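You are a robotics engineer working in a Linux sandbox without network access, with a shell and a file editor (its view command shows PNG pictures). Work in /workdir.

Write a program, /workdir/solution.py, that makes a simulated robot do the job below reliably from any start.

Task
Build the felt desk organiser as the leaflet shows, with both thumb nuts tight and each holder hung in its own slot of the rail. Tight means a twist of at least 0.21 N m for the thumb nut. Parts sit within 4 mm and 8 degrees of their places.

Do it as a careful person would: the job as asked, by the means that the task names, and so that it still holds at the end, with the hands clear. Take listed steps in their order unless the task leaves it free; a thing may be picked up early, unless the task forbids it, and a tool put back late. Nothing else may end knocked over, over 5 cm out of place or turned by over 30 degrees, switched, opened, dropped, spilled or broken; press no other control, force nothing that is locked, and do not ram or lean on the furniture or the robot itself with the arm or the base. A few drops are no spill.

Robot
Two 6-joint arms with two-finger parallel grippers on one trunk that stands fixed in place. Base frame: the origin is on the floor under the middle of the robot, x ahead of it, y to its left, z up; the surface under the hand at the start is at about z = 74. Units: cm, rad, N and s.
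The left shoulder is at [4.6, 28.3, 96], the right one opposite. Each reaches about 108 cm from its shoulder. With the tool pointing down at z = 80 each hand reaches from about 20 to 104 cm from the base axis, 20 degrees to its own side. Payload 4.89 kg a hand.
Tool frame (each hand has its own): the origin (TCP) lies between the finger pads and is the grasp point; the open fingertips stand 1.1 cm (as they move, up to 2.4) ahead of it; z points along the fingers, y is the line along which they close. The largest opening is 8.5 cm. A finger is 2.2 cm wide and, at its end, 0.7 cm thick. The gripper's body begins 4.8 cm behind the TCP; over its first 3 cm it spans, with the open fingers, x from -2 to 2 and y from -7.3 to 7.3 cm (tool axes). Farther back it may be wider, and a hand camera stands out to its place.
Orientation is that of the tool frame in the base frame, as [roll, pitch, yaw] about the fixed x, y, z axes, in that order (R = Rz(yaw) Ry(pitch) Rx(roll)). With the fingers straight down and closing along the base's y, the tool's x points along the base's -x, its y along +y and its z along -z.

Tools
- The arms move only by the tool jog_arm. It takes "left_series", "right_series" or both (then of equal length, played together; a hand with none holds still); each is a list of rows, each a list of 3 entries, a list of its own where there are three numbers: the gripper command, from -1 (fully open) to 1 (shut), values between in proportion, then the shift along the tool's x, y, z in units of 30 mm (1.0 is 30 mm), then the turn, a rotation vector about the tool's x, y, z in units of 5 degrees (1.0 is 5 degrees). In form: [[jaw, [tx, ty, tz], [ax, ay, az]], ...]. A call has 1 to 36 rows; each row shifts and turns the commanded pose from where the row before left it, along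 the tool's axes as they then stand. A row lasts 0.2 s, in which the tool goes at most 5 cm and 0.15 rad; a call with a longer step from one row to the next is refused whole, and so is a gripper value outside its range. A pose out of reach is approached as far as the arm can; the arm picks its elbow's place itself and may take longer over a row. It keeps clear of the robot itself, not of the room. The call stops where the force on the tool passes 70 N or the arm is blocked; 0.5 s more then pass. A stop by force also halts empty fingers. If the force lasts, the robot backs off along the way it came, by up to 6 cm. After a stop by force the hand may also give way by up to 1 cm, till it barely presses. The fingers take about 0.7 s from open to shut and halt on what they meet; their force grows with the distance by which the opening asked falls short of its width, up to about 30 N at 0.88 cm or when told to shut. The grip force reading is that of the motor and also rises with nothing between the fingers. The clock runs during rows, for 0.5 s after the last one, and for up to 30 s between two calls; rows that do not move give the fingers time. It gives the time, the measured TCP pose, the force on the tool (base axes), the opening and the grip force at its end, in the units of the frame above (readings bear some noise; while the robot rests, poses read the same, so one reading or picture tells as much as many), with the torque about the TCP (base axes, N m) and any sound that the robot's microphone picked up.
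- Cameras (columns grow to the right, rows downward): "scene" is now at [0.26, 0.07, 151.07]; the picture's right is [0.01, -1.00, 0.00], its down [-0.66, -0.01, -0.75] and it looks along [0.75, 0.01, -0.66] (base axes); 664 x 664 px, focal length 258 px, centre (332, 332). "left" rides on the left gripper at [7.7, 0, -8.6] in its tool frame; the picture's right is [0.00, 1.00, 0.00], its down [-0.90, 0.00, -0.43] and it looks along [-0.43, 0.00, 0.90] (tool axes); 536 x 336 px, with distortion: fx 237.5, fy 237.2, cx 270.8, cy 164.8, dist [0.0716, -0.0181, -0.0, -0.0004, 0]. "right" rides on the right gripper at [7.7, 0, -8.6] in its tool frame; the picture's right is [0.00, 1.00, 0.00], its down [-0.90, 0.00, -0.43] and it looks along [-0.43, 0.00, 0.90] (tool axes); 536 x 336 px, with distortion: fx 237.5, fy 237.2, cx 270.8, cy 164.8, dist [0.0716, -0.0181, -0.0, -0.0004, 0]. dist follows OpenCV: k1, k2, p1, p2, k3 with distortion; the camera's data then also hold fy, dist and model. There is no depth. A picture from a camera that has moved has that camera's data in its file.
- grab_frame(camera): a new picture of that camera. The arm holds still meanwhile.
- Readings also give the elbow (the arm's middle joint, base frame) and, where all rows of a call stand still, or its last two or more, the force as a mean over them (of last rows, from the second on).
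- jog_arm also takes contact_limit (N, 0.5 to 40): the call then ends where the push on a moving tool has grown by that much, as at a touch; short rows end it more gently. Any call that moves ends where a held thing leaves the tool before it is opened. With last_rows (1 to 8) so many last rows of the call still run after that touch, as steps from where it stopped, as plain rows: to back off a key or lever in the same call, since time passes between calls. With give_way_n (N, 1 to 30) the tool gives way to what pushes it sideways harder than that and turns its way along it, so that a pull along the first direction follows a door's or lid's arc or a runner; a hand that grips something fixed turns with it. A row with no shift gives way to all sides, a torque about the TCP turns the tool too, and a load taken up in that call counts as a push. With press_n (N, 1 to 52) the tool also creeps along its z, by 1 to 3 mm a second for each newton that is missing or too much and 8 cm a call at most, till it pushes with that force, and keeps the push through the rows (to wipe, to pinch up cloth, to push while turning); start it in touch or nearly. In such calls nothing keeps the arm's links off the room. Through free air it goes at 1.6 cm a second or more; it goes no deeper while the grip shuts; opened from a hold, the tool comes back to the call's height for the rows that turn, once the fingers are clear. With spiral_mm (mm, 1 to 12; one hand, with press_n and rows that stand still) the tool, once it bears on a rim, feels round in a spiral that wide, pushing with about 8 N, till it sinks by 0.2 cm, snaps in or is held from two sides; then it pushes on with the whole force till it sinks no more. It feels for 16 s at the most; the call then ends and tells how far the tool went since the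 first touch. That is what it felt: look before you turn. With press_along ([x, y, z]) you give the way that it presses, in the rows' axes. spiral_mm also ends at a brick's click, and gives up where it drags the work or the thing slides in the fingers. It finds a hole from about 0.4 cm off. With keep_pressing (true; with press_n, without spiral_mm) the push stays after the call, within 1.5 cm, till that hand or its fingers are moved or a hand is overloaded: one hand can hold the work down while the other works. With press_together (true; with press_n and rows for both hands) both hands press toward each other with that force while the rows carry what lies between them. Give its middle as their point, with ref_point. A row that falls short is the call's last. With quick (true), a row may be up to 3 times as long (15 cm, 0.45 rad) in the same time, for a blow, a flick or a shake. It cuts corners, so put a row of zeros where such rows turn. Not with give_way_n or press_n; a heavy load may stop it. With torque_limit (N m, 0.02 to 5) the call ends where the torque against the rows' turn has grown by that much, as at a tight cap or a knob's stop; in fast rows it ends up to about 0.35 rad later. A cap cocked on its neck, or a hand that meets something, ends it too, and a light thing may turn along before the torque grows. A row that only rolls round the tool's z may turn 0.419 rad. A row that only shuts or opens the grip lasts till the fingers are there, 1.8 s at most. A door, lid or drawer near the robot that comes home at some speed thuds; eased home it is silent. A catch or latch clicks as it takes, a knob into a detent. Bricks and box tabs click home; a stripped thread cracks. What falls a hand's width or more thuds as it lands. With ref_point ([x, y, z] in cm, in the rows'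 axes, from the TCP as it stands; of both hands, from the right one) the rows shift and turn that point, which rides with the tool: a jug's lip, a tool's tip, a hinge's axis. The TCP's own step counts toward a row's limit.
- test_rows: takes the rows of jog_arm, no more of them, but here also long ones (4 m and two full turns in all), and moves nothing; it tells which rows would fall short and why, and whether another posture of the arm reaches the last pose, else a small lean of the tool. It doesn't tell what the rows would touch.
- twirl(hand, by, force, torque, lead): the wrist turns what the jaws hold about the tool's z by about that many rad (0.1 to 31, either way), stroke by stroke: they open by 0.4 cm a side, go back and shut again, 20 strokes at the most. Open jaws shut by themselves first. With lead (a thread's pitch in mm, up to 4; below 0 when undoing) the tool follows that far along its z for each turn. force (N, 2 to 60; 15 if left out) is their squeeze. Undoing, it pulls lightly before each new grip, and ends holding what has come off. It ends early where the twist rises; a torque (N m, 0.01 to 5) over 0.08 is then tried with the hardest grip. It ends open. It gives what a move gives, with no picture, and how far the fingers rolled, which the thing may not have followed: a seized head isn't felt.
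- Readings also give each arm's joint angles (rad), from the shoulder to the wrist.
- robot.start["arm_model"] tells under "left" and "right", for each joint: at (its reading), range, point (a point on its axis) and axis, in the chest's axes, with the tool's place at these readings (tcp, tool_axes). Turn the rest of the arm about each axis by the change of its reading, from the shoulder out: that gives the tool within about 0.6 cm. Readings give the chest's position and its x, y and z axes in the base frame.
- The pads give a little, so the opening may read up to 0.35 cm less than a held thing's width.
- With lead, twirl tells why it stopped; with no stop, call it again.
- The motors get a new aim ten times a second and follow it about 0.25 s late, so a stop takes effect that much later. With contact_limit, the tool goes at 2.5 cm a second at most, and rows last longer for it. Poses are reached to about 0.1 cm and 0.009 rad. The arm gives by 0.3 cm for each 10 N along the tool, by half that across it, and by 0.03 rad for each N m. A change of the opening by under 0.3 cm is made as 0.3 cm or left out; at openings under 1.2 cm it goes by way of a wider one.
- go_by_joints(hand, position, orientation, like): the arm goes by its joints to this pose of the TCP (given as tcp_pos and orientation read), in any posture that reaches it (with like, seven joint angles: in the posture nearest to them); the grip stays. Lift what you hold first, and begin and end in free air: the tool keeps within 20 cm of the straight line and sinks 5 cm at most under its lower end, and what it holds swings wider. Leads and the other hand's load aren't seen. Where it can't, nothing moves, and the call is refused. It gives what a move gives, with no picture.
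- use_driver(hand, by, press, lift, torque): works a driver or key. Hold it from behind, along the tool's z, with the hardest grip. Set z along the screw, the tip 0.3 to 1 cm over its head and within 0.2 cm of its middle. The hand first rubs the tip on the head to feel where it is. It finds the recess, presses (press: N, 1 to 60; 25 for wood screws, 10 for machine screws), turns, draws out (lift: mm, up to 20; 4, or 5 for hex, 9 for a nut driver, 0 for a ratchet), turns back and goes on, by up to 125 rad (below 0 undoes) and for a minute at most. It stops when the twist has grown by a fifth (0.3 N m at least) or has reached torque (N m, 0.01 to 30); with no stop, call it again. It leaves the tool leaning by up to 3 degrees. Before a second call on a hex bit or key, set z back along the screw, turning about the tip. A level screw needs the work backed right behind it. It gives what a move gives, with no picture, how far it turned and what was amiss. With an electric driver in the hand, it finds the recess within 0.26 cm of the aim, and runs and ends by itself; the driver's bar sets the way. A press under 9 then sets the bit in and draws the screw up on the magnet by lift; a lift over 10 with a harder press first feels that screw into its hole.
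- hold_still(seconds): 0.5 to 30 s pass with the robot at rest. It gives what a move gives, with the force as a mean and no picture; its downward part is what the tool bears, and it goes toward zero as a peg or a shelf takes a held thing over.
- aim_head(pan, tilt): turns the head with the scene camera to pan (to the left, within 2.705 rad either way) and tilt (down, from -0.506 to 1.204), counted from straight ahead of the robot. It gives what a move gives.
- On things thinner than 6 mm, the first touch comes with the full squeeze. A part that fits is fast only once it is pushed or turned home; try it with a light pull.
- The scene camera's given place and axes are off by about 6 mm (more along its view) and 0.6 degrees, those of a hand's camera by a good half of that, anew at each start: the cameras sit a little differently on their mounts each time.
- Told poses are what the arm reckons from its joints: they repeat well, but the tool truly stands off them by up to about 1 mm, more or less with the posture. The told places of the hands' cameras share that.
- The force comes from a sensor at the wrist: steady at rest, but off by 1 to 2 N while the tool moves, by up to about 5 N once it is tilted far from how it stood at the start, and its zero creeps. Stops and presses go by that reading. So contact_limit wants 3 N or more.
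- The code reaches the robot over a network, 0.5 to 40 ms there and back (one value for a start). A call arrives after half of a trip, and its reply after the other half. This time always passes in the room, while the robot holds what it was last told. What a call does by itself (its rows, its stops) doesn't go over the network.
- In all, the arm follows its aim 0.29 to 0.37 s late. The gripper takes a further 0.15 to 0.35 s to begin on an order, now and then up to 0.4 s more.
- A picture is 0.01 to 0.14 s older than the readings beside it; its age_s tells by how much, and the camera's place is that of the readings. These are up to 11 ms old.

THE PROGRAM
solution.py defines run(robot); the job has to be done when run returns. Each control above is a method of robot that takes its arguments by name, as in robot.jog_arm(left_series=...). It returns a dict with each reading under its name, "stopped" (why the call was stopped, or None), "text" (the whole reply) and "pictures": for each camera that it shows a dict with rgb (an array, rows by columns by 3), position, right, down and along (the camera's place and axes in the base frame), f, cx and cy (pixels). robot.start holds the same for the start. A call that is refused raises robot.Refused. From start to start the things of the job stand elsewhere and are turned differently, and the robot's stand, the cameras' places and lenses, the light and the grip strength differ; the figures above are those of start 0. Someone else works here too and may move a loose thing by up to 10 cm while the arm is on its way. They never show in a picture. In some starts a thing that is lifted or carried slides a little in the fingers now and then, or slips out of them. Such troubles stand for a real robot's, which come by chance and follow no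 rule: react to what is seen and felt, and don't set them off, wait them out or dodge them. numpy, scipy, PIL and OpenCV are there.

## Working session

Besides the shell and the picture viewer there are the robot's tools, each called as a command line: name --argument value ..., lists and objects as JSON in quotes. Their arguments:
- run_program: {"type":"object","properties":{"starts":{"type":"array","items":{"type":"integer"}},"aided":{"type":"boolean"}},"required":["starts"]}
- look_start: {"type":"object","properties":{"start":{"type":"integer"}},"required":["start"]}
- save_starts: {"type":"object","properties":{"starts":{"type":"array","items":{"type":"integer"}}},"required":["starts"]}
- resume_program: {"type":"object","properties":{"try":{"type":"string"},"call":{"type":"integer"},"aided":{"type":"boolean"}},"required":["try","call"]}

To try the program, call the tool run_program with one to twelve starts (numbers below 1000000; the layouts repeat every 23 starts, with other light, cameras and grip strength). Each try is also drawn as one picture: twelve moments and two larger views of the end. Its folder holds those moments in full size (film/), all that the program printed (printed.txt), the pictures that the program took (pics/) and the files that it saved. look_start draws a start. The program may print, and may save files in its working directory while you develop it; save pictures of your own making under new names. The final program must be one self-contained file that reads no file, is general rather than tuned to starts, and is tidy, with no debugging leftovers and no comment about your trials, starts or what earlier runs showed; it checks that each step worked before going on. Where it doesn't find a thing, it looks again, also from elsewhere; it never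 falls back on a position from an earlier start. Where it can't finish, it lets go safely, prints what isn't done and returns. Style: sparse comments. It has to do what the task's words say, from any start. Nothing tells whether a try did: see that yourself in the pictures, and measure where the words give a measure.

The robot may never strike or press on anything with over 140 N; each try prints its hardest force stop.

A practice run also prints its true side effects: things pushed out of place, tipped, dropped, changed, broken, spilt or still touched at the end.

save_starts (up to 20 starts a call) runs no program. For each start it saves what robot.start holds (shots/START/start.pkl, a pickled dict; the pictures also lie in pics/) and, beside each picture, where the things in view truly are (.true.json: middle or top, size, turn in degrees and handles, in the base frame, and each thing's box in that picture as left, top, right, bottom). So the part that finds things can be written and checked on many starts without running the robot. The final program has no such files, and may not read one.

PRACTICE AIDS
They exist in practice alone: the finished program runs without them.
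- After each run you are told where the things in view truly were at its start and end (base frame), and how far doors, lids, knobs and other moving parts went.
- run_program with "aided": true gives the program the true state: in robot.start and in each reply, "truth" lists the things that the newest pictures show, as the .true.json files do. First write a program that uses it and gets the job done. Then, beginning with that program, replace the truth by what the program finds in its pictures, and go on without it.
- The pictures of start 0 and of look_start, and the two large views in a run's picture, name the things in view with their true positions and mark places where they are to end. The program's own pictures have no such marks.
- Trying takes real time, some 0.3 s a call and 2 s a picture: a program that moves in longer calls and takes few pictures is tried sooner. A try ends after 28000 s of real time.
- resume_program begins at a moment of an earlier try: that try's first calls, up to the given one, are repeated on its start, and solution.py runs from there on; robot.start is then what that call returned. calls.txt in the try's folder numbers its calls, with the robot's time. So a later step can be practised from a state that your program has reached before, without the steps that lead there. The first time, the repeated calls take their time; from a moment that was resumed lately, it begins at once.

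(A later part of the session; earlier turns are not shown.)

```bash
cd /workdir; cat dev/src/d_motion.py dev/src/e_looking.py
```

```text
# Moving

CAMERA = pose((7.69, 0, -8.62), np.array([[0, 1, 0], [-0.9028, 0, -0.4301], [-0.4301, 0, 0.9028]]).T)
TOP = Solids.boxes([(40, 140, -150, 150, TABLE - 10, TABLE)])
LINKS = np.array([[0, 0, 6, 4.2], [0, 0, 6, 4.2], [0, 0, 7, 4.4], [0, 0, 19.6, 5.2]])
REACH = 80.6


class Trouble(Exception):
    """A step did not work; it may be tried again."""


class NoWay(Trouble):
    """There is no clear path or no grasp."""


class Lost(Trouble):
    """A part is not where it was believed to be."""

    def __init__(self, part, how):
        super().__init__(f"the {part.name} {how}")
        part.lost = True


class Arm:
    def __init__(self, name):
        self.name, self.side = name, 1 if name == "left" else -1
        self.shoulder = np.array([6.0, 42.0 * self.side, 96.0])
        self.home = pose((50, 42 * self.side, 110), DOWN)
        self.camera, self.width, self.asked = Camera(), 8.5, 8.5
        self.T = self.aim = self.load = self.part = self.hold = self.span = None
        self.shunned = []

    def joints(self, T):
        """The arm's plane (radial, normal), the middle wrist axis, and the wrist's root from the shoulder."""
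        wrist = T[..., :3, 3] - 24.22 * T[..., :3, 2] - self.shoulder
        span = np.maximum(np.hypot(wrist[..., 0], wrist[..., 1]), 13.4)
        heading = np.arctan2(wrist[..., 1], wrist[..., 0]) + self.side * np.arcsin(13.36 / span)
        radial = np.stack([np.cos(heading), np.sin(heading), 0 * heading], -1)
        normal = np.cross(Z, radial)
        axis = np.cross(T[..., :3, 2], normal)
        return radial, normal, axis, wrist - 9.98 * unit(axis)

    def posture(self, T):
        """How far the arm is stretched, the roll of its last joint, and whether it can take the pose."""
        radial, normal, axis, root = self.joints(T)
        stretch = np.hypot(dot(root, radial), root[..., 2])
        roll = np.arctan2(dot(T[..., :3, 1], axis), -dot(T[..., :3, 0], axis))
        lean = self.side * dot(T[..., :3, 2], normal)
        ok = (stretch < REACH) & (dot(root, radial) > 15) & (abs(roll) < 2.97) & (lean < 0.8) & (lean > -0.94)
        return stretch, roll, ok

    def links(self, T):
        radial, normal, axis, root = self.joints(T)
        axis, out = unit(axis), dot(root, radial)
        stretch = np.clip(np.hypot(out, root[..., 2]), 5, 81.6)
        rise = np.arctan2(root[..., 2], out) + np.arccos((42.5 ** 2 + stretch ** 2 - 39.2 ** 2) / (85 * stretch))
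        elbow = 42.5 * (np.cos(rise)[..., None] * radial + np.sin(rise)[..., None] * Z) - 0.7 * self.side * normal
        end = root + 12.66 * self.side * normal
        parts = [(T[..., :3, 3] - 20 * T[..., :3, 2] - self.shoulder, T[..., :3, 2], axis),
                 (root + 4 * axis, axis, normal), (root + 7 * self.side * normal, normal, axis),
                 ((end + elbow) / 2, unit(end - elbow), normal)]
        return Solids(np.stack([pose(self.shoulder + p, np.stack([x, np.cross(z, x), z], -1))
                                for p, z, x in parts], -3), LINKS)

    def solids(self, T=None, loaded=True):
        T = self.T if T is None else T
        solids = self.links(T) + hand_solids(self.width).at(T)
        return solids + self.part.shape.solids.at(T @ self.hold) if self.part and loaded else solids

    def grip(self, part, grasp, width):
        self.part, self.hold, self.span, part.shots = part, inv(grasp), width, []
        if width < 1:
            part.form = SQUEEZED.get(part.name, part.shape)

    def release(self):
        part, self.part = self.part, None
        if part:
            part.form = part.shape
        return part

    def is_home(self):
        return apart(self.T, self.home)[0] < 3

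    def can_follow(self, path):
        _, roll, ok = self.posture(path)
        return ok[1:].all() and abs(np.diff(roll)).max() < 1

    def swing(self, A, B, long_way, bulge):
        """A path from A to B that turns about the vertical and keeps within reach."""
        x, y, z, w = Rotation.from_matrix(B[:3, :3] @ A[:3, :3].T).as_quat()
        yaw = (2 * np.arctan2(z, w) + np.pi) % (2 * np.pi) - np.pi
        yaw -= long_way * np.sign(yaw) * 2 * np.pi
        lean = rotvec(rot(-yaw * Z) @ B[:3, :3] @ A[:3, :3].T)
        t = np.linspace(0, 1, 4 + int((apart(A, B)[0] + 2 * norm(bulge)) / 1.6 + 12 * (abs(yaw) + norm(lean))))[:, None]
        path = pose(A[:3, 3] * (1 - t) + B[:3, 3] * t + np.sin(np.pi * t) * bulge,
                    rot(t * yaw * Z) @ rot(t * lean) @ A[:3, :3])
        path[1:-1] = self.pulled_in(path[1:-1], max(REACH - 1.5, *self.posture(np.array([A, B]))[0]))
        return path

    def pulled_in(self, T, limit=REACH - 0.7):
        for _ in range(3):
            T = pose(-self.joints(T)[0] * np.maximum(self.posture(T)[0] - limit, 0)[..., None]) @ T
        return T

    def routes(self, goal, obstacles, room):
        """Clear paths to the goal as their legs: up, across and down. Short ones that carry over the table lead."""
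        start_gap, goal_gap = self.solids(np.array([self.T, goal])).gap(obstacles)
        rises, known = (0, 3, 6, 10, 15, 21, 28), {}

        def upright(T, rise, gap):
            if (id(T), rise) not in known:
                path = straight(T, self.pulled_in(pose(rise * Z) @ T) if rise else T)
                clear = self.can_follow(path) and self.solids(path).gap(obstacles).min() > min(gap - 0.12, 0.8)
                known[id(T), rise] = path if clear or not rise else None
            return known[id(T), rise]

        bulges = np.array([(0, 0, 0), (-10, 0, 0), (-20, 0, 0), (-12, 14, 0), (-12, -14, 0), (-32, 0, 0),
                           (6, 0, 0)])
        choices = sorted(product(rises, rises, (0, 1), bulges),
                         key=lambda c: c[0] + c[1] + 25 * c[2] + 1.2 * norm(c[3]))
        detours = [(*RNG.choice(rises[:6], 2), RNG.random() < 0.2, RNG.normal((0, 0, 3), (12, 12, 4))) for _ in range(900)]
        passes = [(1.8, 4, choices), (0.9, 4, choices), (0.9, 4, detours[:150])] * bool(self.part)
        passes += [(1.8, 0, choices), (0.7, 0, choices), (0.7, 0, detours)]
        for margin, inland, (first, last, long_way, bulge) in ((*p[:2], c) for p in passes for c in p[2]):
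            up, down = upright(self.T, first, start_gap), upright(goal, last, goal_gap)
            if up is None or down is None:
                continue
            path = self.swing(up[-1], down[-1], long_way, bulge)
            if inland:
                border = room(place(path @ self.hold, self.part.shape.middle))
                if border.min() < min(inland, border[0] - 1, border[-1] - 1):
                    continue
            if not self.can_follow(path) or self.solids(path[::5]).gap(obstacles).min() < min(start_gap, goal_gap, 0.5):
                continue
            steps = np.arange(len(path))
            needed = np.minimum(margin, np.minimum(start_gap - 0.05 + 0.3 * steps + first,
                                                   goal_gap - 0.05 + 0.3 * steps[::-1] + last))
            if (self.solids(path).gap(obstacles) > needed).all():
                yield [leg for leg, needed in ((up, first), (path, True), (down[::-1], last)) if needed]

    def rows(self, poses):
        steps = inv(poses[:-1]) @ poses[1:]
        return [[1 - self.asked / 4.25, (T[:3, 3] / 3).tolist(), (np.degrees(rotvec(T)) / 5).tolist()] for T in steps]


def timed(start, legs, pace):
    """A pose for each row along the legs, each leg eased at both ends; pace is in cm a row."""
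    poses = [start[None]]
    for leg in legs:
        leg = np.concatenate([poses[-1][-1:], leg[1:]])
        distance, angle = apart(leg[:-1], leg[1:])
        done = np.r_[0, np.cumsum(np.maximum(distance / pace, angle / min(7.5, 2.5 * pace)) + 1e-6)]
        t = np.linspace(0, 1, int(1.4 * done[-1]) + 2)[1:]
        at = np.interp((t - 0.4 * np.sin(2 * np.pi * t) / (2 * np.pi)) * done[-1], done, np.arange(len(leg)))
        i = np.minimum(at.astype(int), len(leg) - 2)
        poses.append(between(leg[i], leg[i + 1], at - i))
    return np.concatenate(poses)


class Workbench:
    """The robot and what it believes about the things on the table."""

    def __init__(self, robot):
        self.robot = robot
        self.left, self.right = self.arms = Arm("left"), Arm("right")
        self.parts = {name: Thing(name, shape) for name, shape in SHAPES.items()}
        self.base = self.parts["base"]
        self.fixtures, self.table, self.bare, self.misses = [], None, None, 0
        self.read(robot.start, True)

    def other(self, arm):
        return self.right if arm is self.left else self.left

    def free_arms(self):
        return [arm for arm in self.arms if not arm.part]

    def things(self, *but):
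        """Everything with a known pose; what is mounted counts as part of the base."""
        return [t for t in self.fixtures + list(self.parts.values())
                if not t.lost and t not in but and t not in self.base.mounted]

    def holder(self, part):
        return next((arm for arm in self.arms if arm.part is part), None)

    def obstacles(self, arm, *but):
        return TOP + solids_of(self.things(arm.part, *but)) + self.other(arm).solids(loaded=False)

    def room(self, points):
        """How far points are from the table's edge."""
        cells = np.clip(((points[..., :2] - CORNER[:2]) / CELL).round().astype(int), 0, CELLS[:2] - 1)
        return self.bare[cells[..., 0], cells[..., 1]]

    def read(self, reply, anew=False):
        """Takes in a reply. After a stop the robot aims at the pose that it has."""
        for arm in self.arms:
            R = Rotation.from_euler("xyz", reply[arm.name + "_orientation"]).as_matrix()
            arm.T, arm.width = pose(reply[arm.name + "_tcp_pos"], R), reply[arm.name + "_opening"]
            arm.load = np.r_[reply[arm.name + "_ft_force"], reply[arm.name + "_moment"]]
            if anew or reply["stopped"]:
                arm.aim = arm.T
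            if arm.part:
                arm.part.T = arm.T @ arm.hold
        for arm in self.arms:
            if arm.part and arm.width < arm.asked + 0.07:
                raise Lost(arm.release(), f"slipped out of the {arm.name} hand")
        return reply

    def jog(self, paths, **limits):
        """Moves one or both arms by the steps between poses, and tells why they were stopped."""
        for i in range(0, max(map(len, paths.values())) - 1, 36):
            pieces = {arm: path[i:i + 37] for arm, path in paths.items()}
            reply = self.robot.jog_arm(**{arm.name + "_series": arm.rows(p) for arm, p in pieces.items()}, **limits)
            for arm, piece in pieces.items():
                arm.aim = arm.aim @ inv(piece[0]) @ piece[-1]
            if self.read(reply)["stopped"]:
                return reply["stopped"]
            for arm in paths:
                distance, angle = apart(arm.aim, arm.T)
                if distance > 1.5 or angle > 5:
                    orientation = Rotation.from_matrix(arm.T[:3, :3]).as_euler("xyz")
                    self.read(self.robot.go_by_joints(hand=arm.name, position=arm.T[:3, 3].tolist(),
                                                      orientation=orientation.tolist()), True)
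                    return "it fell short"
        return None

    def glide(self, arm, goal, pace=1.5, **limits):
        return self.jog({arm: timed(arm.T, [straight(arm.T, goal)], pace)}, **limits)

    def feel(self, arm):
        """The steady force and moment on the hand."""
        self.read(self.robot.hold_still(seconds=1.0))
        return arm.load

    def jaws(self, arm, width):
        arm.asked = float(np.clip(width, 0, 8.5))
        self.jog({arm: np.array([arm.T, arm.T])})

    def find_way(self, arm, goal, tries):
        """A path that is clear of the things and that the robot says it can follow, or None."""
        for legs in islice(arm.routes(goal, self.obstacles(arm), self.room), tries):
            path = timed(arm.aim, legs, 3.2 if arm.part else 4.4)
            rows = arm.rows(path[np.linspace(0, len(path) - 1, min(len(path), 37)).astype(int)])
            if "fall short" not in self.robot.test_rows(**{arm.name + "_series": rows})["text"]:
                return path
        return None

    def travel(self, arm, goal, insist=True):
        distance, angle = apart(arm.T, goal)
        if distance < 0.5 and angle < 1.5:
            return
        other, path = self.other(arm), self.find_way(arm, goal, 25 if insist else 4)
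        for idle in (other, arm):
            if path is None and insist and not idle.part and goal is not arm.home and not idle.is_home():
                self.withdraw(idle)
                path = self.find_way(arm, goal, 25)
        stopped = "it has no clear way" if path is None else self.jog({arm: path})
        if stopped:
            arm.shunned += [goal] * insist
            raise NoWay(f"the {arm.name} arm did not get there: {stopped}")

    def withdraw(self, arm):
        self.travel(arm, arm.home)

    def make_room(self, arm):
        if not self.other(arm).part:
            self.withdraw(self.other(arm))


# Looking

OVERVIEW = [(62, 5, 113, 10, 10), (80, 2, 113, 0, 12), (82, 28, 112, -15, 3), (86, 30, 112, -135, 4),
            (84, 36, 110, -85, 8), (62, 30, 113, -5, 8)]
UNSEEN = fixture_shape([(58, 135, -90, 70, TABLE, TABLE + 20)])
IN_FINGERS = np.array([0.4, 0.06, 0.4, 0.006, 0.04, 0.006])
SETTLED = np.array([0.3, 0.3, 0.03, 0.002, 0.002, 0.01])
PUSHED = np.array([0.6, 0.6, 0.03, 0.001, 0.001, 0.015])
PLAUSIBLE = 0.33


def insight(cameras, edge_sets, blockers):
    """How well each camera pose would tell where the edge sets are, relative to each other."""
    doubt = np.zeros((len(cameras), 3, 3))
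    for edges in edge_sets:
        edges = edges[::1 + len(edges) // 150]
        for i, T in enumerate(cameras):
            rays = edges[:, :3] - T[:3, 3]
            x, y, z = (rays @ T[:3, :3]).T
            ok = (z > 5) & (abs(x) < z) & (y > -0.62 * z) & (y < np.where(abs(x) < 0.2 * z, 0.4, 0.1) * z)
            if ok.any():
                ok[ok] = ~blockers.hide(edges[ok, :3], T[:3, 3])
            across = np.cross(edges[ok, 3:6], unit(rays[ok]))
            distance = norm(rays[ok], axis=1).mean() if ok.any() else 99
            doubt[i] += (EYE + 12 * inv(across.T @ across + 0.01 * EYE)) * distance ** 2
    way = unit(edge_sets[0][:, :3].mean(0) - cameras[:, :3, 3])
    return inv(doubt + 3e4 * way[:, :, None] * way[:, None])


class Lookout(Workbench):
    """Finds the things and keeps their poses up to date."""

    def shoot(self, arm):
        picture = self.robot.grab_frame(camera=arm.name)["pictures"][arm.name]
        return Shot(picture, arm.camera, hand_solids(arm.width)[:-1].at(arm.T) + self.other(arm).solids(loaded=False))

    def look_from(self, arm, T, insist=True):
        """A list with the shot from a tool pose, empty if the arm cannot get there."""
        if arm.asked < 8 and (arm.links(arm.T) + hand_solids(8.5).at(arm.T)).gap(self.obstacles(arm)) > 1:
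            self.jaws(arm, 8.5)
        try:
            self.travel(arm, T, insist)
        except NoWay:
            return []
        return [self.shoot(arm)]

    def viewpoints(self, arm, target, distances, keep_out):
        """The free tool poses from which the arm's camera looks at a point."""
        heading, dip, distance, roll = np.array(list(product(range(0, 360, 15), (10, 22, 35, 50, 65, 82), distances,
                                                             (0, 180)))).T
        R = about(Z, heading) @ about(Y, dip - 64.5) @ DOWN @ CAMERA[:3, :3] @ about(Z, roll)
        tools = pose(target - R[:, :, 2] * distance[:, None], R @ about(X, -9)) @ inv(CAMERA)
        stretch, roll, ok = arm.posture(tools)
        tools = tools[ok & (stretch < REACH - 1) & (abs(roll) < 2.7) & (tools[:, 2, 2] < -0.3)]
        return tools[(arm.links(tools) + hand_solids(8.5).at(tools)).gap(self.obstacles(arm) + keep_out) > 2.2]

    def look_around(self, arm, edge_sets, count, distances=(19, 26), keep_out=NOTHING):
        """Shots by one arm from the places that together show the edge sets best."""
        tools = self.viewpoints(arm, edge_sets[0][:, :3].mean(0), distances, keep_out)
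        gain = insight(tools @ CAMERA, edge_sets, solids_of(self.things()) + self.other(arm).solids(loaded=False))
        gain *= np.exp(RNG.normal(size=(len(gain), 1, 1)) * 0.3 * min(self.misses, 2))
        shots, known = [], 1e-5 * EYE
        for _ in range(count + 5):
            if len(shots) == count or not len(tools):
                break
            distance, angle = apart(tools, arm.T)
            doubt = np.einsum("nii,i->n", inv(known + gain + 2e-4 * (count - len(shots) > 1) * EYE), (1, 1, 0.6))
            best = np.argmin(doubt * (1 + distance / 250 + angle / 500))
            shot = self.look_from(arm, tools[best], False)
            shots, known = shots + shot, known + gain[best] * len(shot)
            distance, angle = apart(tools, tools[best])
            fresh = (distance > 7) | (angle > 90) & (not shot)
            tools, gain = tools[fresh], gain[fresh]
        return shots

    def close_ups(self, edges, count=2, distances=(19, 26)):
        """Shots of some edges by the free arm that is nearest to them, or else by the other."""
        shots = []
        for arm in sorted(self.free_arms(), key=lambda a: norm(a.shoulder - edges[:, :3].mean(0))):
            if len(shots) < count:
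                self.make_room(arm)
                shots += self.look_around(arm, [edges], count - len(shots), distances)
        return shots

    def overview(self):
        shots = []
        for arm in self.free_arms():
            self.make_room(arm)
            for x, y, z, heading, tilt in OVERVIEW:
                R = about(Z, heading * arm.side) @ about(Y, -tilt) @ DOWN
                shots += self.look_from(arm, arm.pulled_in(pose((x, arm.side * (y + 4) - 4, z) - R @ CAMERA[:3, 3], R)))
        return shots

    def others(self, *but):
        return solids_of(self.things(*but))

    def calibrate(self, shots):
        found = [part for part in self.parts.values() if not part.lost]
        doubts = [doubt_of(part) + (0, 0, 0.5 * (7 < part.shape.radius < 16), 0, 0, 0) for part in found]
        adjust(found, doubts, shots, solids_of(self.fixtures), (5, 4, 3, 2, 2), True, True)

    def survey(self):
        """Finds every part, the fixtures and the bare places of the table."""
        self.fixtures = [Thing("unseen", UNSEEN, pose())]
        shots = self.overview()
        space = Space(shots)
        self.table = space.table
        self.fixtures = [Thing("leaflet", LEAFLET, T) for T in space.leaflets()]
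        plain = [p for p in self.parts.values() if p is self.base or p.shape.colour in HUES]
        for group in (plain, [p for p in self.parts.values() if p not in plain]):
            for part in group:
                value, part.T = search(part.shape, space, self.things())
                part.lost = value < 0.2
            self.calibrate(shots)
            for part in group:
                if not part.lost:
                    part.T = polish(part.shape, [part.T], shots, self.others(part))[1]
            self.calibrate(shots)
            space.project()
        for part in self.parts.values():
            part.shots = [] if part.lost else best_shots(part, shots)
            if part.lost or merit(part, part.shots, self.others(part)) < SURE and self.confirm(part) < 0.45:
                with suppress(Lost):
                    self.locate(part, shots)
        self.note_fixtures(space)

    def note_fixtures(self, space):
        """Adds the holders that the posts and panels stand in, and whatever else is not bare table."""
        first, second, panel = (self.parts[name] for name in ("first post", "second post", "narrow panel"))
        if all(not post.lost and post.lowest() > TABLE + 1 for post in (first, second)):
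            a, b = first.T[:2, 3], second.T[:2, 3]
            T = pose((*(a + b) / 2, TABLE), rot(np.arctan2(*(b - a)[::-1]) * Z))
            self.fixtures.append(Thing("peg holder", PEG_HOLDER, T))
        if not panel.lost and panel.lowest() > TABLE + 0.3:
            T = pose((*panel.centre()[:2], TABLE), rot(np.arctan2(*panel.T[1::-1, 0]) * Z))
            self.fixtures.append(Thing("slotted holder", SLOTTED_HOLDER, T))
        known = np.zeros(self.table.shape, np.uint8)
        for corners in solids_of(self.things()).corners():
            cv2.fillConvexPoly(known, cv2.convexHull(np.int32((corners[:, 1::-1] - CORNER[1::-1]) / CELL + 0.5)), 1)
        seen = space.seen.reshape(CELLS)[..., 0] > 2
        odd = (space.ground("wood") < 0.2) & seen & ~np.bool_(cv2.dilate(known, np.ones((11, 11))))
        odd = cv2.morphologyEx(odd * cv2.erode(self.table, np.ones((7, 7))), cv2.MORPH_OPEN, np.ones((3, 3)))
        for outline in cv2.findContours(odd, cv2.RETR_EXTERNAL, cv2.CHAIN_APPROX_SIMPLE)[0]:
            middle, (a, b), angle = cv2.minAreaRect(np.float32(outline[..., ::-1] * CELL + CORNER[:2]))
            if middle[0] < 104:
                shape = fixture_shape([(-a / 2 - 0.3, a / 2 + 0.3, -b / 2 - 0.3, b / 2 + 0.3, 0, 2.5)])
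                self.fixtures.append(Thing("stranger", shape, pose((*middle, TABLE), about(Z, angle))))
        self.bare = cv2.distanceTransform(np.uint8(self.table * seen), cv2.DIST_L2, 5) * CELL

    def confirm(self, part, leaning=False):
        """Looks closely at where the part is thought to be, and gives the merit of its pose."""
        shots = self.close_ups(part.edges(), 2, (19, 26) if part.shape.radius < 10 else (24, 31))
        if not shots:
            return 0.0
        part.shots = shots + part.shots
        part.move(polish(part.shape, [part.T], best_shots(part, part.shots, 4) + shots, self.others(part), leaning)[1])
        return merit(part, shots, self.others(part))

    def locate(self, part, shots=()):
        """Looks for a part around its last place, then over the whole table."""
        shots, tried, best = list(shots), [], (0.0, part.T)
        for wide, enough in ((False, 0.45), (True, 0.42), (True, 0.37)):
            if wide:
                shots = shots[-14:] + self.overview()
            elif not shots:
                around = ring(*part.centre()[:2], TABLE + 2, 9, 40)
                shots = self.close_ups(np.vstack([around, line(around[0, :3], around[0, :3] + 3 * Z)]), 4, (32,))
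            space = Space(shots, self.table)
            for leaning in (False, True):
                value, T = search(part.shape, space, self.things(part), leaning) if best[0] < SURE else (0, None)
                if value > PLAUSIBLE and is_new(part.shape, T, tried, 0.5, 8):
                    tried.append(T)
                    part.move(T)
                    part.lost, part.shots = False, best_shots(part, shots)
                    best = max(best, (self.confirm(part, leaning), part.T, part.shots), key=lambda found: found[0])
            part.lost = best[0] < enough
            if not part.lost:
                part.move(best[1])
                part.shots = best[2]
                return
        part.searches += 1
        raise Lost(part, "was not found")

    def spread(self, part):
        """The likely errors of a part's pose: it slides between the pads that hold it, or else keeps its place."""
        arm = self.holder(part)
        if not arm:
            return np.diag(np.minimum(doubt_of(part), (0.15, 0.15, 0.06, *[0.1 / max(part.shape.radius, 5)] * 3)))
        R = arm.T[:3, :3]
        spread = block_diag(R, R)
        spread[:3, 3:] = np.cross(R.T, part.centre() - place(arm.T, 1.5 * Z)).T
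        return spread * IN_FINGERS

    def follow(self, thing, spread, shots):
        """Moves the thing's pose to where the shots show it, near its last place; tells whether they do."""
        seen, T = track(thing, spread, shots, self.others(thing))
        if seen < 0.45 and len(shots) > 1:
            farther = track(thing, 3 * spread, shots, self.others(thing))
            seen, T = farther if farther[0] > seen + 0.08 else (seen, T)
        if seen > PLAUSIBLE:
            thing.move(T)
        return seen > PLAUSIBLE

    def refit(self, part, shots, with_base=False, doubt=None):
        """Corrects the pose of a part that is about where it is believed to be; tells whether it was seen."""
        arm, base, before = self.holder(part), self.base, self.base.T
        if with_base and not self.follow(base, np.diag(PUSHED), shots):
            raise Lost(base, "is not where it was")
        if not arm:
            part.move(base.T @ inv(before) @ part.T)
        spread = self.spread(part) if doubt is None else np.diag(doubt)
        if not self.follow(part, spread, shots):
            return False
        if with_base:
            adjust([part, base], [spread @ spread.T, SETTLED], shots, self.others(part, base), (3, 2, 1.5, 1.5),
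                   shake=True, careful=True)
        if arm:
            arm.hold = inv(arm.T) @ part.T
        return True
```

```bash
cd /workdir; cat dev/src/f_handling.py
```

```text
# Handling

NEVER, BACK, SPARE = np.inf, 5.0, 0.8
MEETING = np.array([66.0, 0.0, 100.0])


def strain(arm, tools):
    stretch, roll, ok = arm.posture(tools)
    cost = 2.5 * (1 + tools[..., 2, 2]) + 1.5 * ramp(stretch, REACH - 3, REACH) + ramp(abs(roll), 2.5, 2.97)
    for T in arm.shunned:
        cost += 4 * (norm(tools[..., :3, 3] - T[:3, 3], axis=-1) < 11) * ramp(dot(tools[..., :3, :3], T[:3, :3]).sum(-1), 2.6, 3)
    return np.where(ok & (tools[..., 2, 2] < 0.3), cost, NEVER)


def effort(arm, grasps, way, obstacles, cost=0.0):
    """For each grasp, how awkward it is to take the part along a way and to reach or leave it at the way's end."""
    tools = way[:, None] @ grasps.T
    tools = np.concatenate([tools, tools[-1:] @ pose(-BACK * Z)])
    cost = cost + strain(arm, tools).max(0)
    which = np.flatnonzero(cost < NEVER)
    if len(which):
        low = grasps.hands(which, SPARE).at(tools[-2, which]).lowest() < TABLE + 0.1
        cost[which[low]], which = NEVER, which[~low]
    if len(which):
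        hands = grasps.hands(which, SPARE).at(tools[:, which])
        gap = np.minimum(hands.gap(obstacles, 1.0), arm.links(tools[:, which]).gap(obstacles + TOP, 2.0) - 1).min(0)
        cost[which] += np.where(gap > -0.3, 2.5 * ramp(gap, 1.0, 0.1) ** 2 + 24 * ramp(gap, 0.15, -0.3), NEVER)
    return cost


def lowered(T, height=3.0):
    return pose(np.outer((height, 0), Z)) @ T


class Plan:
    """Finds how to get a part to one of some goals: at once, by setting it down, or from hand to hand."""

    def __init__(self, bench, part, ways, allowed=None, keep_out=None):
        self.bench, self.part, self.arms, self.ways = bench, part, bench.arms, ways
        self.obstacles, grasps, holder = bench.others(part), part.shape.grasps, bench.holder(part)
        if holder:
            grasps = Grasps([(grasps.T, grasps.width, grasps.poor), (inv(holder.hold)[None], [holder.span], [0.0])])
            self.start = np.full((2, len(grasps.T)), NEVER)
            self.start[self.arms.index(holder), -1] = 0
        else:
            self.start = np.array([effort(arm, grasps, lowered(part.T), self.obstacles) for arm in self.arms])
        self.grasps, self.keep_out = grasps, keep_out
        barred = np.where(allowed(grasps.T), 0, NEVER) if allowed else 0
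        self.ends = np.array([[effort(arm, grasps, way, keep_out or self.obstacles, barred) for way in ways]
                              or [np.zeros(len(grasps.T))] for arm in self.arms])
        self.holding = np.tile(grasps.poor, (2, 1))
        if holder:
            self.holding[self.arms.index(bench.other(holder)), -1] = NEVER
        self.cost, self.step = self.best_step(must_rest=keep_out is not None)

    def best_step(self, must_rest):
        """The cost of the best plan and its first step: arm, grasp, what to do, and where."""
        finish = self.ends.min(1) + self.holding
        total = self.start + finish
        a, g = np.unravel_index(total.argmin(), total.shape)
        best = NEVER if must_rest else total[a, g], (self.arms[a], g, "mount", self.ends[a, :, g].argmin())
        if best[0] < 8.5 or self.start.min() == NEVER:
            return best
        best = min(best, self.by_table(finish, must_rest), key=lambda option: option[0])
        if best[0] > 14 and not must_rest:
            best = min(best, self.by_hand(finish), key=lambda option: option[0])
        return best

    def resting_places(self):
        shape, bench = self.part.shape, self.bench
        spots = np.c_[np.mgrid[63:92:1.5, -50:46:1.5].reshape(2, -1).T, np.full(20 * 64, TABLE)]
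        crowd = self.obstacles + self.keep_out if self.keep_out else self.obstacles
        space = Solids.boxes([(0, 0, 0, 0, 0, 12)]).at(pose(spots)).gap(crowd, 9.0)
        worth = np.minimum(space, 1.5 * bench.room(spots)) - 0.03 * norm(spots - self.part.centre(), axis=1)
        left, right = (arm.posture(pose(spots + 5 * Z, DOWN))[0] < REACH - 3 for arm in self.arms)
        places, turns = [], about(Z, np.arange(0, 360, 30 if shape.radius < 10 else 15))
        for zone in (left & right, left, right) * 2 + (left & right,):
            spot = spots[np.where(zone, worth, -NEVER).argmax()]
            worth[norm(spots - spot, axis=1) < 8] = -NEVER
            places.append(pose(spot, turns)[:, None] @ shape.rests)
        kinds = np.tile(np.arange(len(shape.rests)), sum(map(len, places)))
        places = np.concatenate(places).reshape(-1, 4, 4)
        ok = (shape.solids.at(places).gap(crowd) > 1.5) & (bench.room(carry(places, shape.corners)).min(1) > 1.5)
        return places[ok], kinds[ok]

    def by_table(self, finish, must_rest):
        places, kinds = self.resting_places()
        if not len(places):
            return NEVER, None
        grasps, shape = self.grasps, self.part.shape
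        above = grasps.hands(slice(None), SPARE).at(shape.rests[:, None] @ grasps.T).lowest() > 0.1
        j, g = np.nonzero(above[kinds])
        at = np.full((2, len(places), len(grasps.T)), NEVER, np.float32)
        at[:, j, g] = [strain(arm, places[j] @ grasps.T[g]) for arm in self.arms]
        fee = 3 + 0.3 * (place(places, shape.weight_at)[:, 2] - TABLE) + 0.01 * apart(places, self.part.T)[0]
        crowd = self.obstacles + self.keep_out if must_rest else self.obstacles
        checked = set()
        while len(checked) < 150:
            stages, onward = [], finish
            for _ in range(3):
                later = fee + (at + onward[:, None]).min((0, 2))
                stages.append((onward, later))
                onward = np.minimum(finish, self.holding + (at + later[:, None]).min(1))
            via = at + later[:, None]
            total = self.start + self.holding + via.min(1)
            a, g = np.unravel_index(total.argmin(), total.shape)
            if total[a, g] == NEVER:
                break
            chain = [via[a, :, g].argmin()]
            for (onward, _), (_, later) in zip(stages[::-1], stages[-2::-1]):
                b, h = np.unravel_index((at[:, chain[-1]] + onward).argmin(), onward.shape)
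                if onward[b, h] < finish[b, h]:
                    chain.append((at[b, :, h] + later).argmin())
            if checked.issuperset(chain):
                return total[a, g], (self.arms[a], g, "set down", places[chain[0]])
            for j in set(chain) - checked:
                at[:, j] = [effort(arm, grasps, lowered(places[j]), crowd) for arm in self.arms]
                checked.add(j)
        return NEVER, None

    def by_hand(self, finish):
        grasps, shape, best = self.grasps, self.part.shape, (NEVER, None)
        R = Rotation.random(500, random_state=RNG).as_matrix()
        meetings = pose(MEETING - R @ shape.middle, R)
        for a, (giver, taker) in enumerate((self.arms, self.arms[::-1])):
            before, after = self.start[a] + self.holding[a], finish[1 - a]
            gs, hs = (i[cost[i] < NEVER] for cost in (before, after)
                      for i in [np.argsort(cost + RNG.uniform(0, 1.5, len(cost)))[:70]])
            if not len(gs) or not len(hs):
                continue
            hands = grasps.hands(hs, SPARE).at(grasps.T[hs] @ pose(np.outer((0, -2.5, -BACK), Z))[:, None])
            gaps = np.array([hands.gap(hand_solids(grasps.width[g], SPARE).at(grasps.T[g]), 1.0).min(0) for g in gs])
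            pairs = before[gs, None] + after[hs] + np.where(gaps > 0.2, 2.5 * ramp(gaps, 1.0, 0.2), NEVER)
            give, take = meetings[:, None] @ grasps.T[gs], meetings[:, None] @ grasps.T[hs]
            total = 4 + pairs + 0.5 * (strain(giver, give)[:, :, None] + strain(taker, take)[:, None])
            for index in np.argsort(total, axis=None)[:3000:6]:
                m, g, h = np.unravel_index(index, total.shape)
                if total[m, g, h] >= best[0]:
                    break
                busy = giver.links(give[m, g]) + hand_solids(grasps.width[gs[g]]).at(give[m, g])
                tools = take[m, h] @ pose(np.outer((0, -10), Z))
                reaching = taker.links(tools) + hand_solids(8.5)[-3:].at(tools)
                room = self.obstacles + TOP
                if strain(taker, tools).max() < NEVER and min(reaching.gap(busy + room).min(), busy.gap(room)) > 2:
                    best = total[m, g, h], (giver, gs[g], "hand over", (meetings[m], hs[h]))
        return best


class Handler(Lookout):
    """Takes, sets down and hands over parts."""

    def settle(self, arm, goal, within, point=(0, 0, 0)):
        """Creeps on till a point in the tool's frame is where the goal has it."""
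        for _ in range(3):
            distance, angle = apart(arm.T, goal, point)
            if distance < within and angle < 6 * within:
                return
            stopped = self.glide(arm, goal, 0.6, contact_limit=8)
            if stopped:
                raise Trouble(f"the {arm.name} hand met something: {stopped}")

    def take(self, arm, part, grasp, width):
        giver = self.holder(part)
        self.make_room(arm)
        obstacles, near = self.obstacles(arm), self.obstacles(arm, part)
        tools = part.T @ grasp @ pose(np.outer((10, 8, 6.5, BACK), -Z))
        gaps = (arm.links(tools) + hand_solids(width, SPARE).at(tools)).gap(obstacles)
        self.travel(arm, tools[np.argmax(arm.posture(tools)[2] * np.minimum(gaps, 1.0))])
        way = straight(arm.T, part.T @ grasp)
        gaps = np.array([hand_solids(width, spare).at(way).gap(near[1:]).min() for spare in (3, 2, 1.4, SPARE)])
        self.jaws(arm, width + (3, 2, 1.4, SPARE)[np.argmax(np.minimum(gaps, 0.5))])
        self.inspect(arm, part)
        self.glide(arm, part.T @ grasp @ pose(-min(BACK, apart(arm.T, part.T @ grasp)[0]) * Z))
        stopped = self.glide(arm, part.T @ grasp, 0.6, contact_limit=6)
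        before = part.T
        if stopped or not self.refit(part, [self.shoot(arm)]) or apart(before, part.T, part.shape.middle)[0] > 0.7:
            self.miss(arm, part, "was not where the fingers came down")
        self.settle(arm, part.T @ grasp, 0.12)
        self.jaws(arm, width - 0.85)
        if not width - 0.45 < arm.width < width + 0.25:
            self.jaws(arm, width + SPARE)
            self.miss(arm, part, "was not gripped as planned")
        if giver:
            self.let_go(giver)
        arm.grip(part, grasp, width)

    def miss(self, arm, part, how):
        arm.shunned.append(arm.T)
        self.back_off(arm)
        raise Trouble(f"the {part.name} {how}") if self.holder(part) else Lost(part, how)

    def inspect(self, arm, part):
        """Checks from just above the part that it is there and is not lying some other way round."""
        shot = self.shoot(arm)
        if not self.refit(part, [shot]) and not self.holder(part):
            raise Lost(part, "is not where it was")
        if part.shots:
            shots, others = best_shots(part, part.shots, 4) + [shot, shot], self.others(part)
            doubt = doubt_of(part)
            value, T = polish(part.shape, [part.T], shots, others, doubt is FREE)
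            if is_new(part.shape, T, [part.T], 1.5, 20) and value > best_fit(part.shape, [part.T], shots, others)[0][0]:
                part.T, part.shots = T, part.shots + [shot]
                raise Trouble(f"the {part.name} lies another way round")

    def back_off(self, arm):
        goal = arm.T @ pose(-BACK * Z)
        self.glide(arm, goal if arm.posture(goal)[2] else arm.pulled_in(goal), 1.0)

    def let_go(self, arm):
        arm.release()
        self.jaws(arm, arm.span + SPARE)
        self.back_off(arm)

    def lift(self, arm):
        """Draws the held part clear of its surroundings, straight up if that is free."""
        obstacles, heights = self.obstacles(arm), np.arange(0, 24, 0.5)
        aside = about(Z, np.arange(0, 360, 30)) @ X
        best = None
        for way in [Z, -arm.T[:3, 2], *unit(aside + Z), *unit(aside + 0.2 * Z)]:
            path = pose(np.outer(heights, way)) @ arm.T
            gaps = np.where(arm.posture(path)[2], arm.solids(path).gap(obstacles), -NEVER)
            end = np.argmax((gaps > 1.2) | (np.roll(gaps, -1) == -NEVER))
            if end == 0 and gaps[0] > 1.2:
                return
            worth = min(gaps[:end + 1].min() - min(gaps[0], 0) + 0.3, 0) + min(gaps[end] - 0.3, 0)
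            if best is None or worth > best[0]:
                best = worth, path[end]
        self.draw_out(arm, best[1])

    def draw_out(self, arm, goal):
        """Pulls gently at the held part; one that sticks is put back and let go, lest it take something along."""
        start, part = arm.T, arm.part
        if self.glide(arm, goal, 0.6, contact_limit=9):
            self.glide(arm, start, 0.6, contact_limit=12)
            self.let_go(arm)
            arm.shunned.append(start)
            raise Lost(part, "did not come free")

    def set_down(self, arm, T):
        part = arm.part
        self.travel(arm, pose(2 * Z) @ T @ inv(arm.hold))
        self.refit(part, [self.shoot(arm)])
        self.glide(arm, pose(0.6 * Z) @ T @ inv(arm.hold), 0.6, contact_limit=4)
        self.glide(arm, pose(-0.3 * Z) @ T @ inv(arm.hold), 0.12, contact_limit=4)
        part.T = at_height(part.shape, levelled(part.shape, part.T)[0], 0)
        self.let_go(arm)

    def put_aside(self, arm):
        """Sets the held part down anywhere, to be looked for afresh."""
        part = arm.part
        self.advance(Plan(self, part, [], keep_out=NOTHING))
        part.lost = True

    def advance(self, plan):
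        """Does the plan's first step, short of mounting; returns the arm if the part is now ready for that."""
        if plan.cost == NEVER:
            raise NoWay(f"no way to handle the {plan.part.name}")
        (arm, g, action, where), part, grasps = plan.step, plan.part, plan.grasps
        if not arm.part:
            self.take(arm, part, grasps.T[g], grasps.width[g])
        if action == "mount":
            return arm
        self.lift(arm)
        if action == "set down":
            self.set_down(arm, where)
        else:
            self.withdraw(self.other(arm))
            self.travel(arm, where[0] @ inv(arm.hold))
            self.take(self.other(arm), part, grasps.T[where[1]], grasps.width[where[1]])
        return None
```

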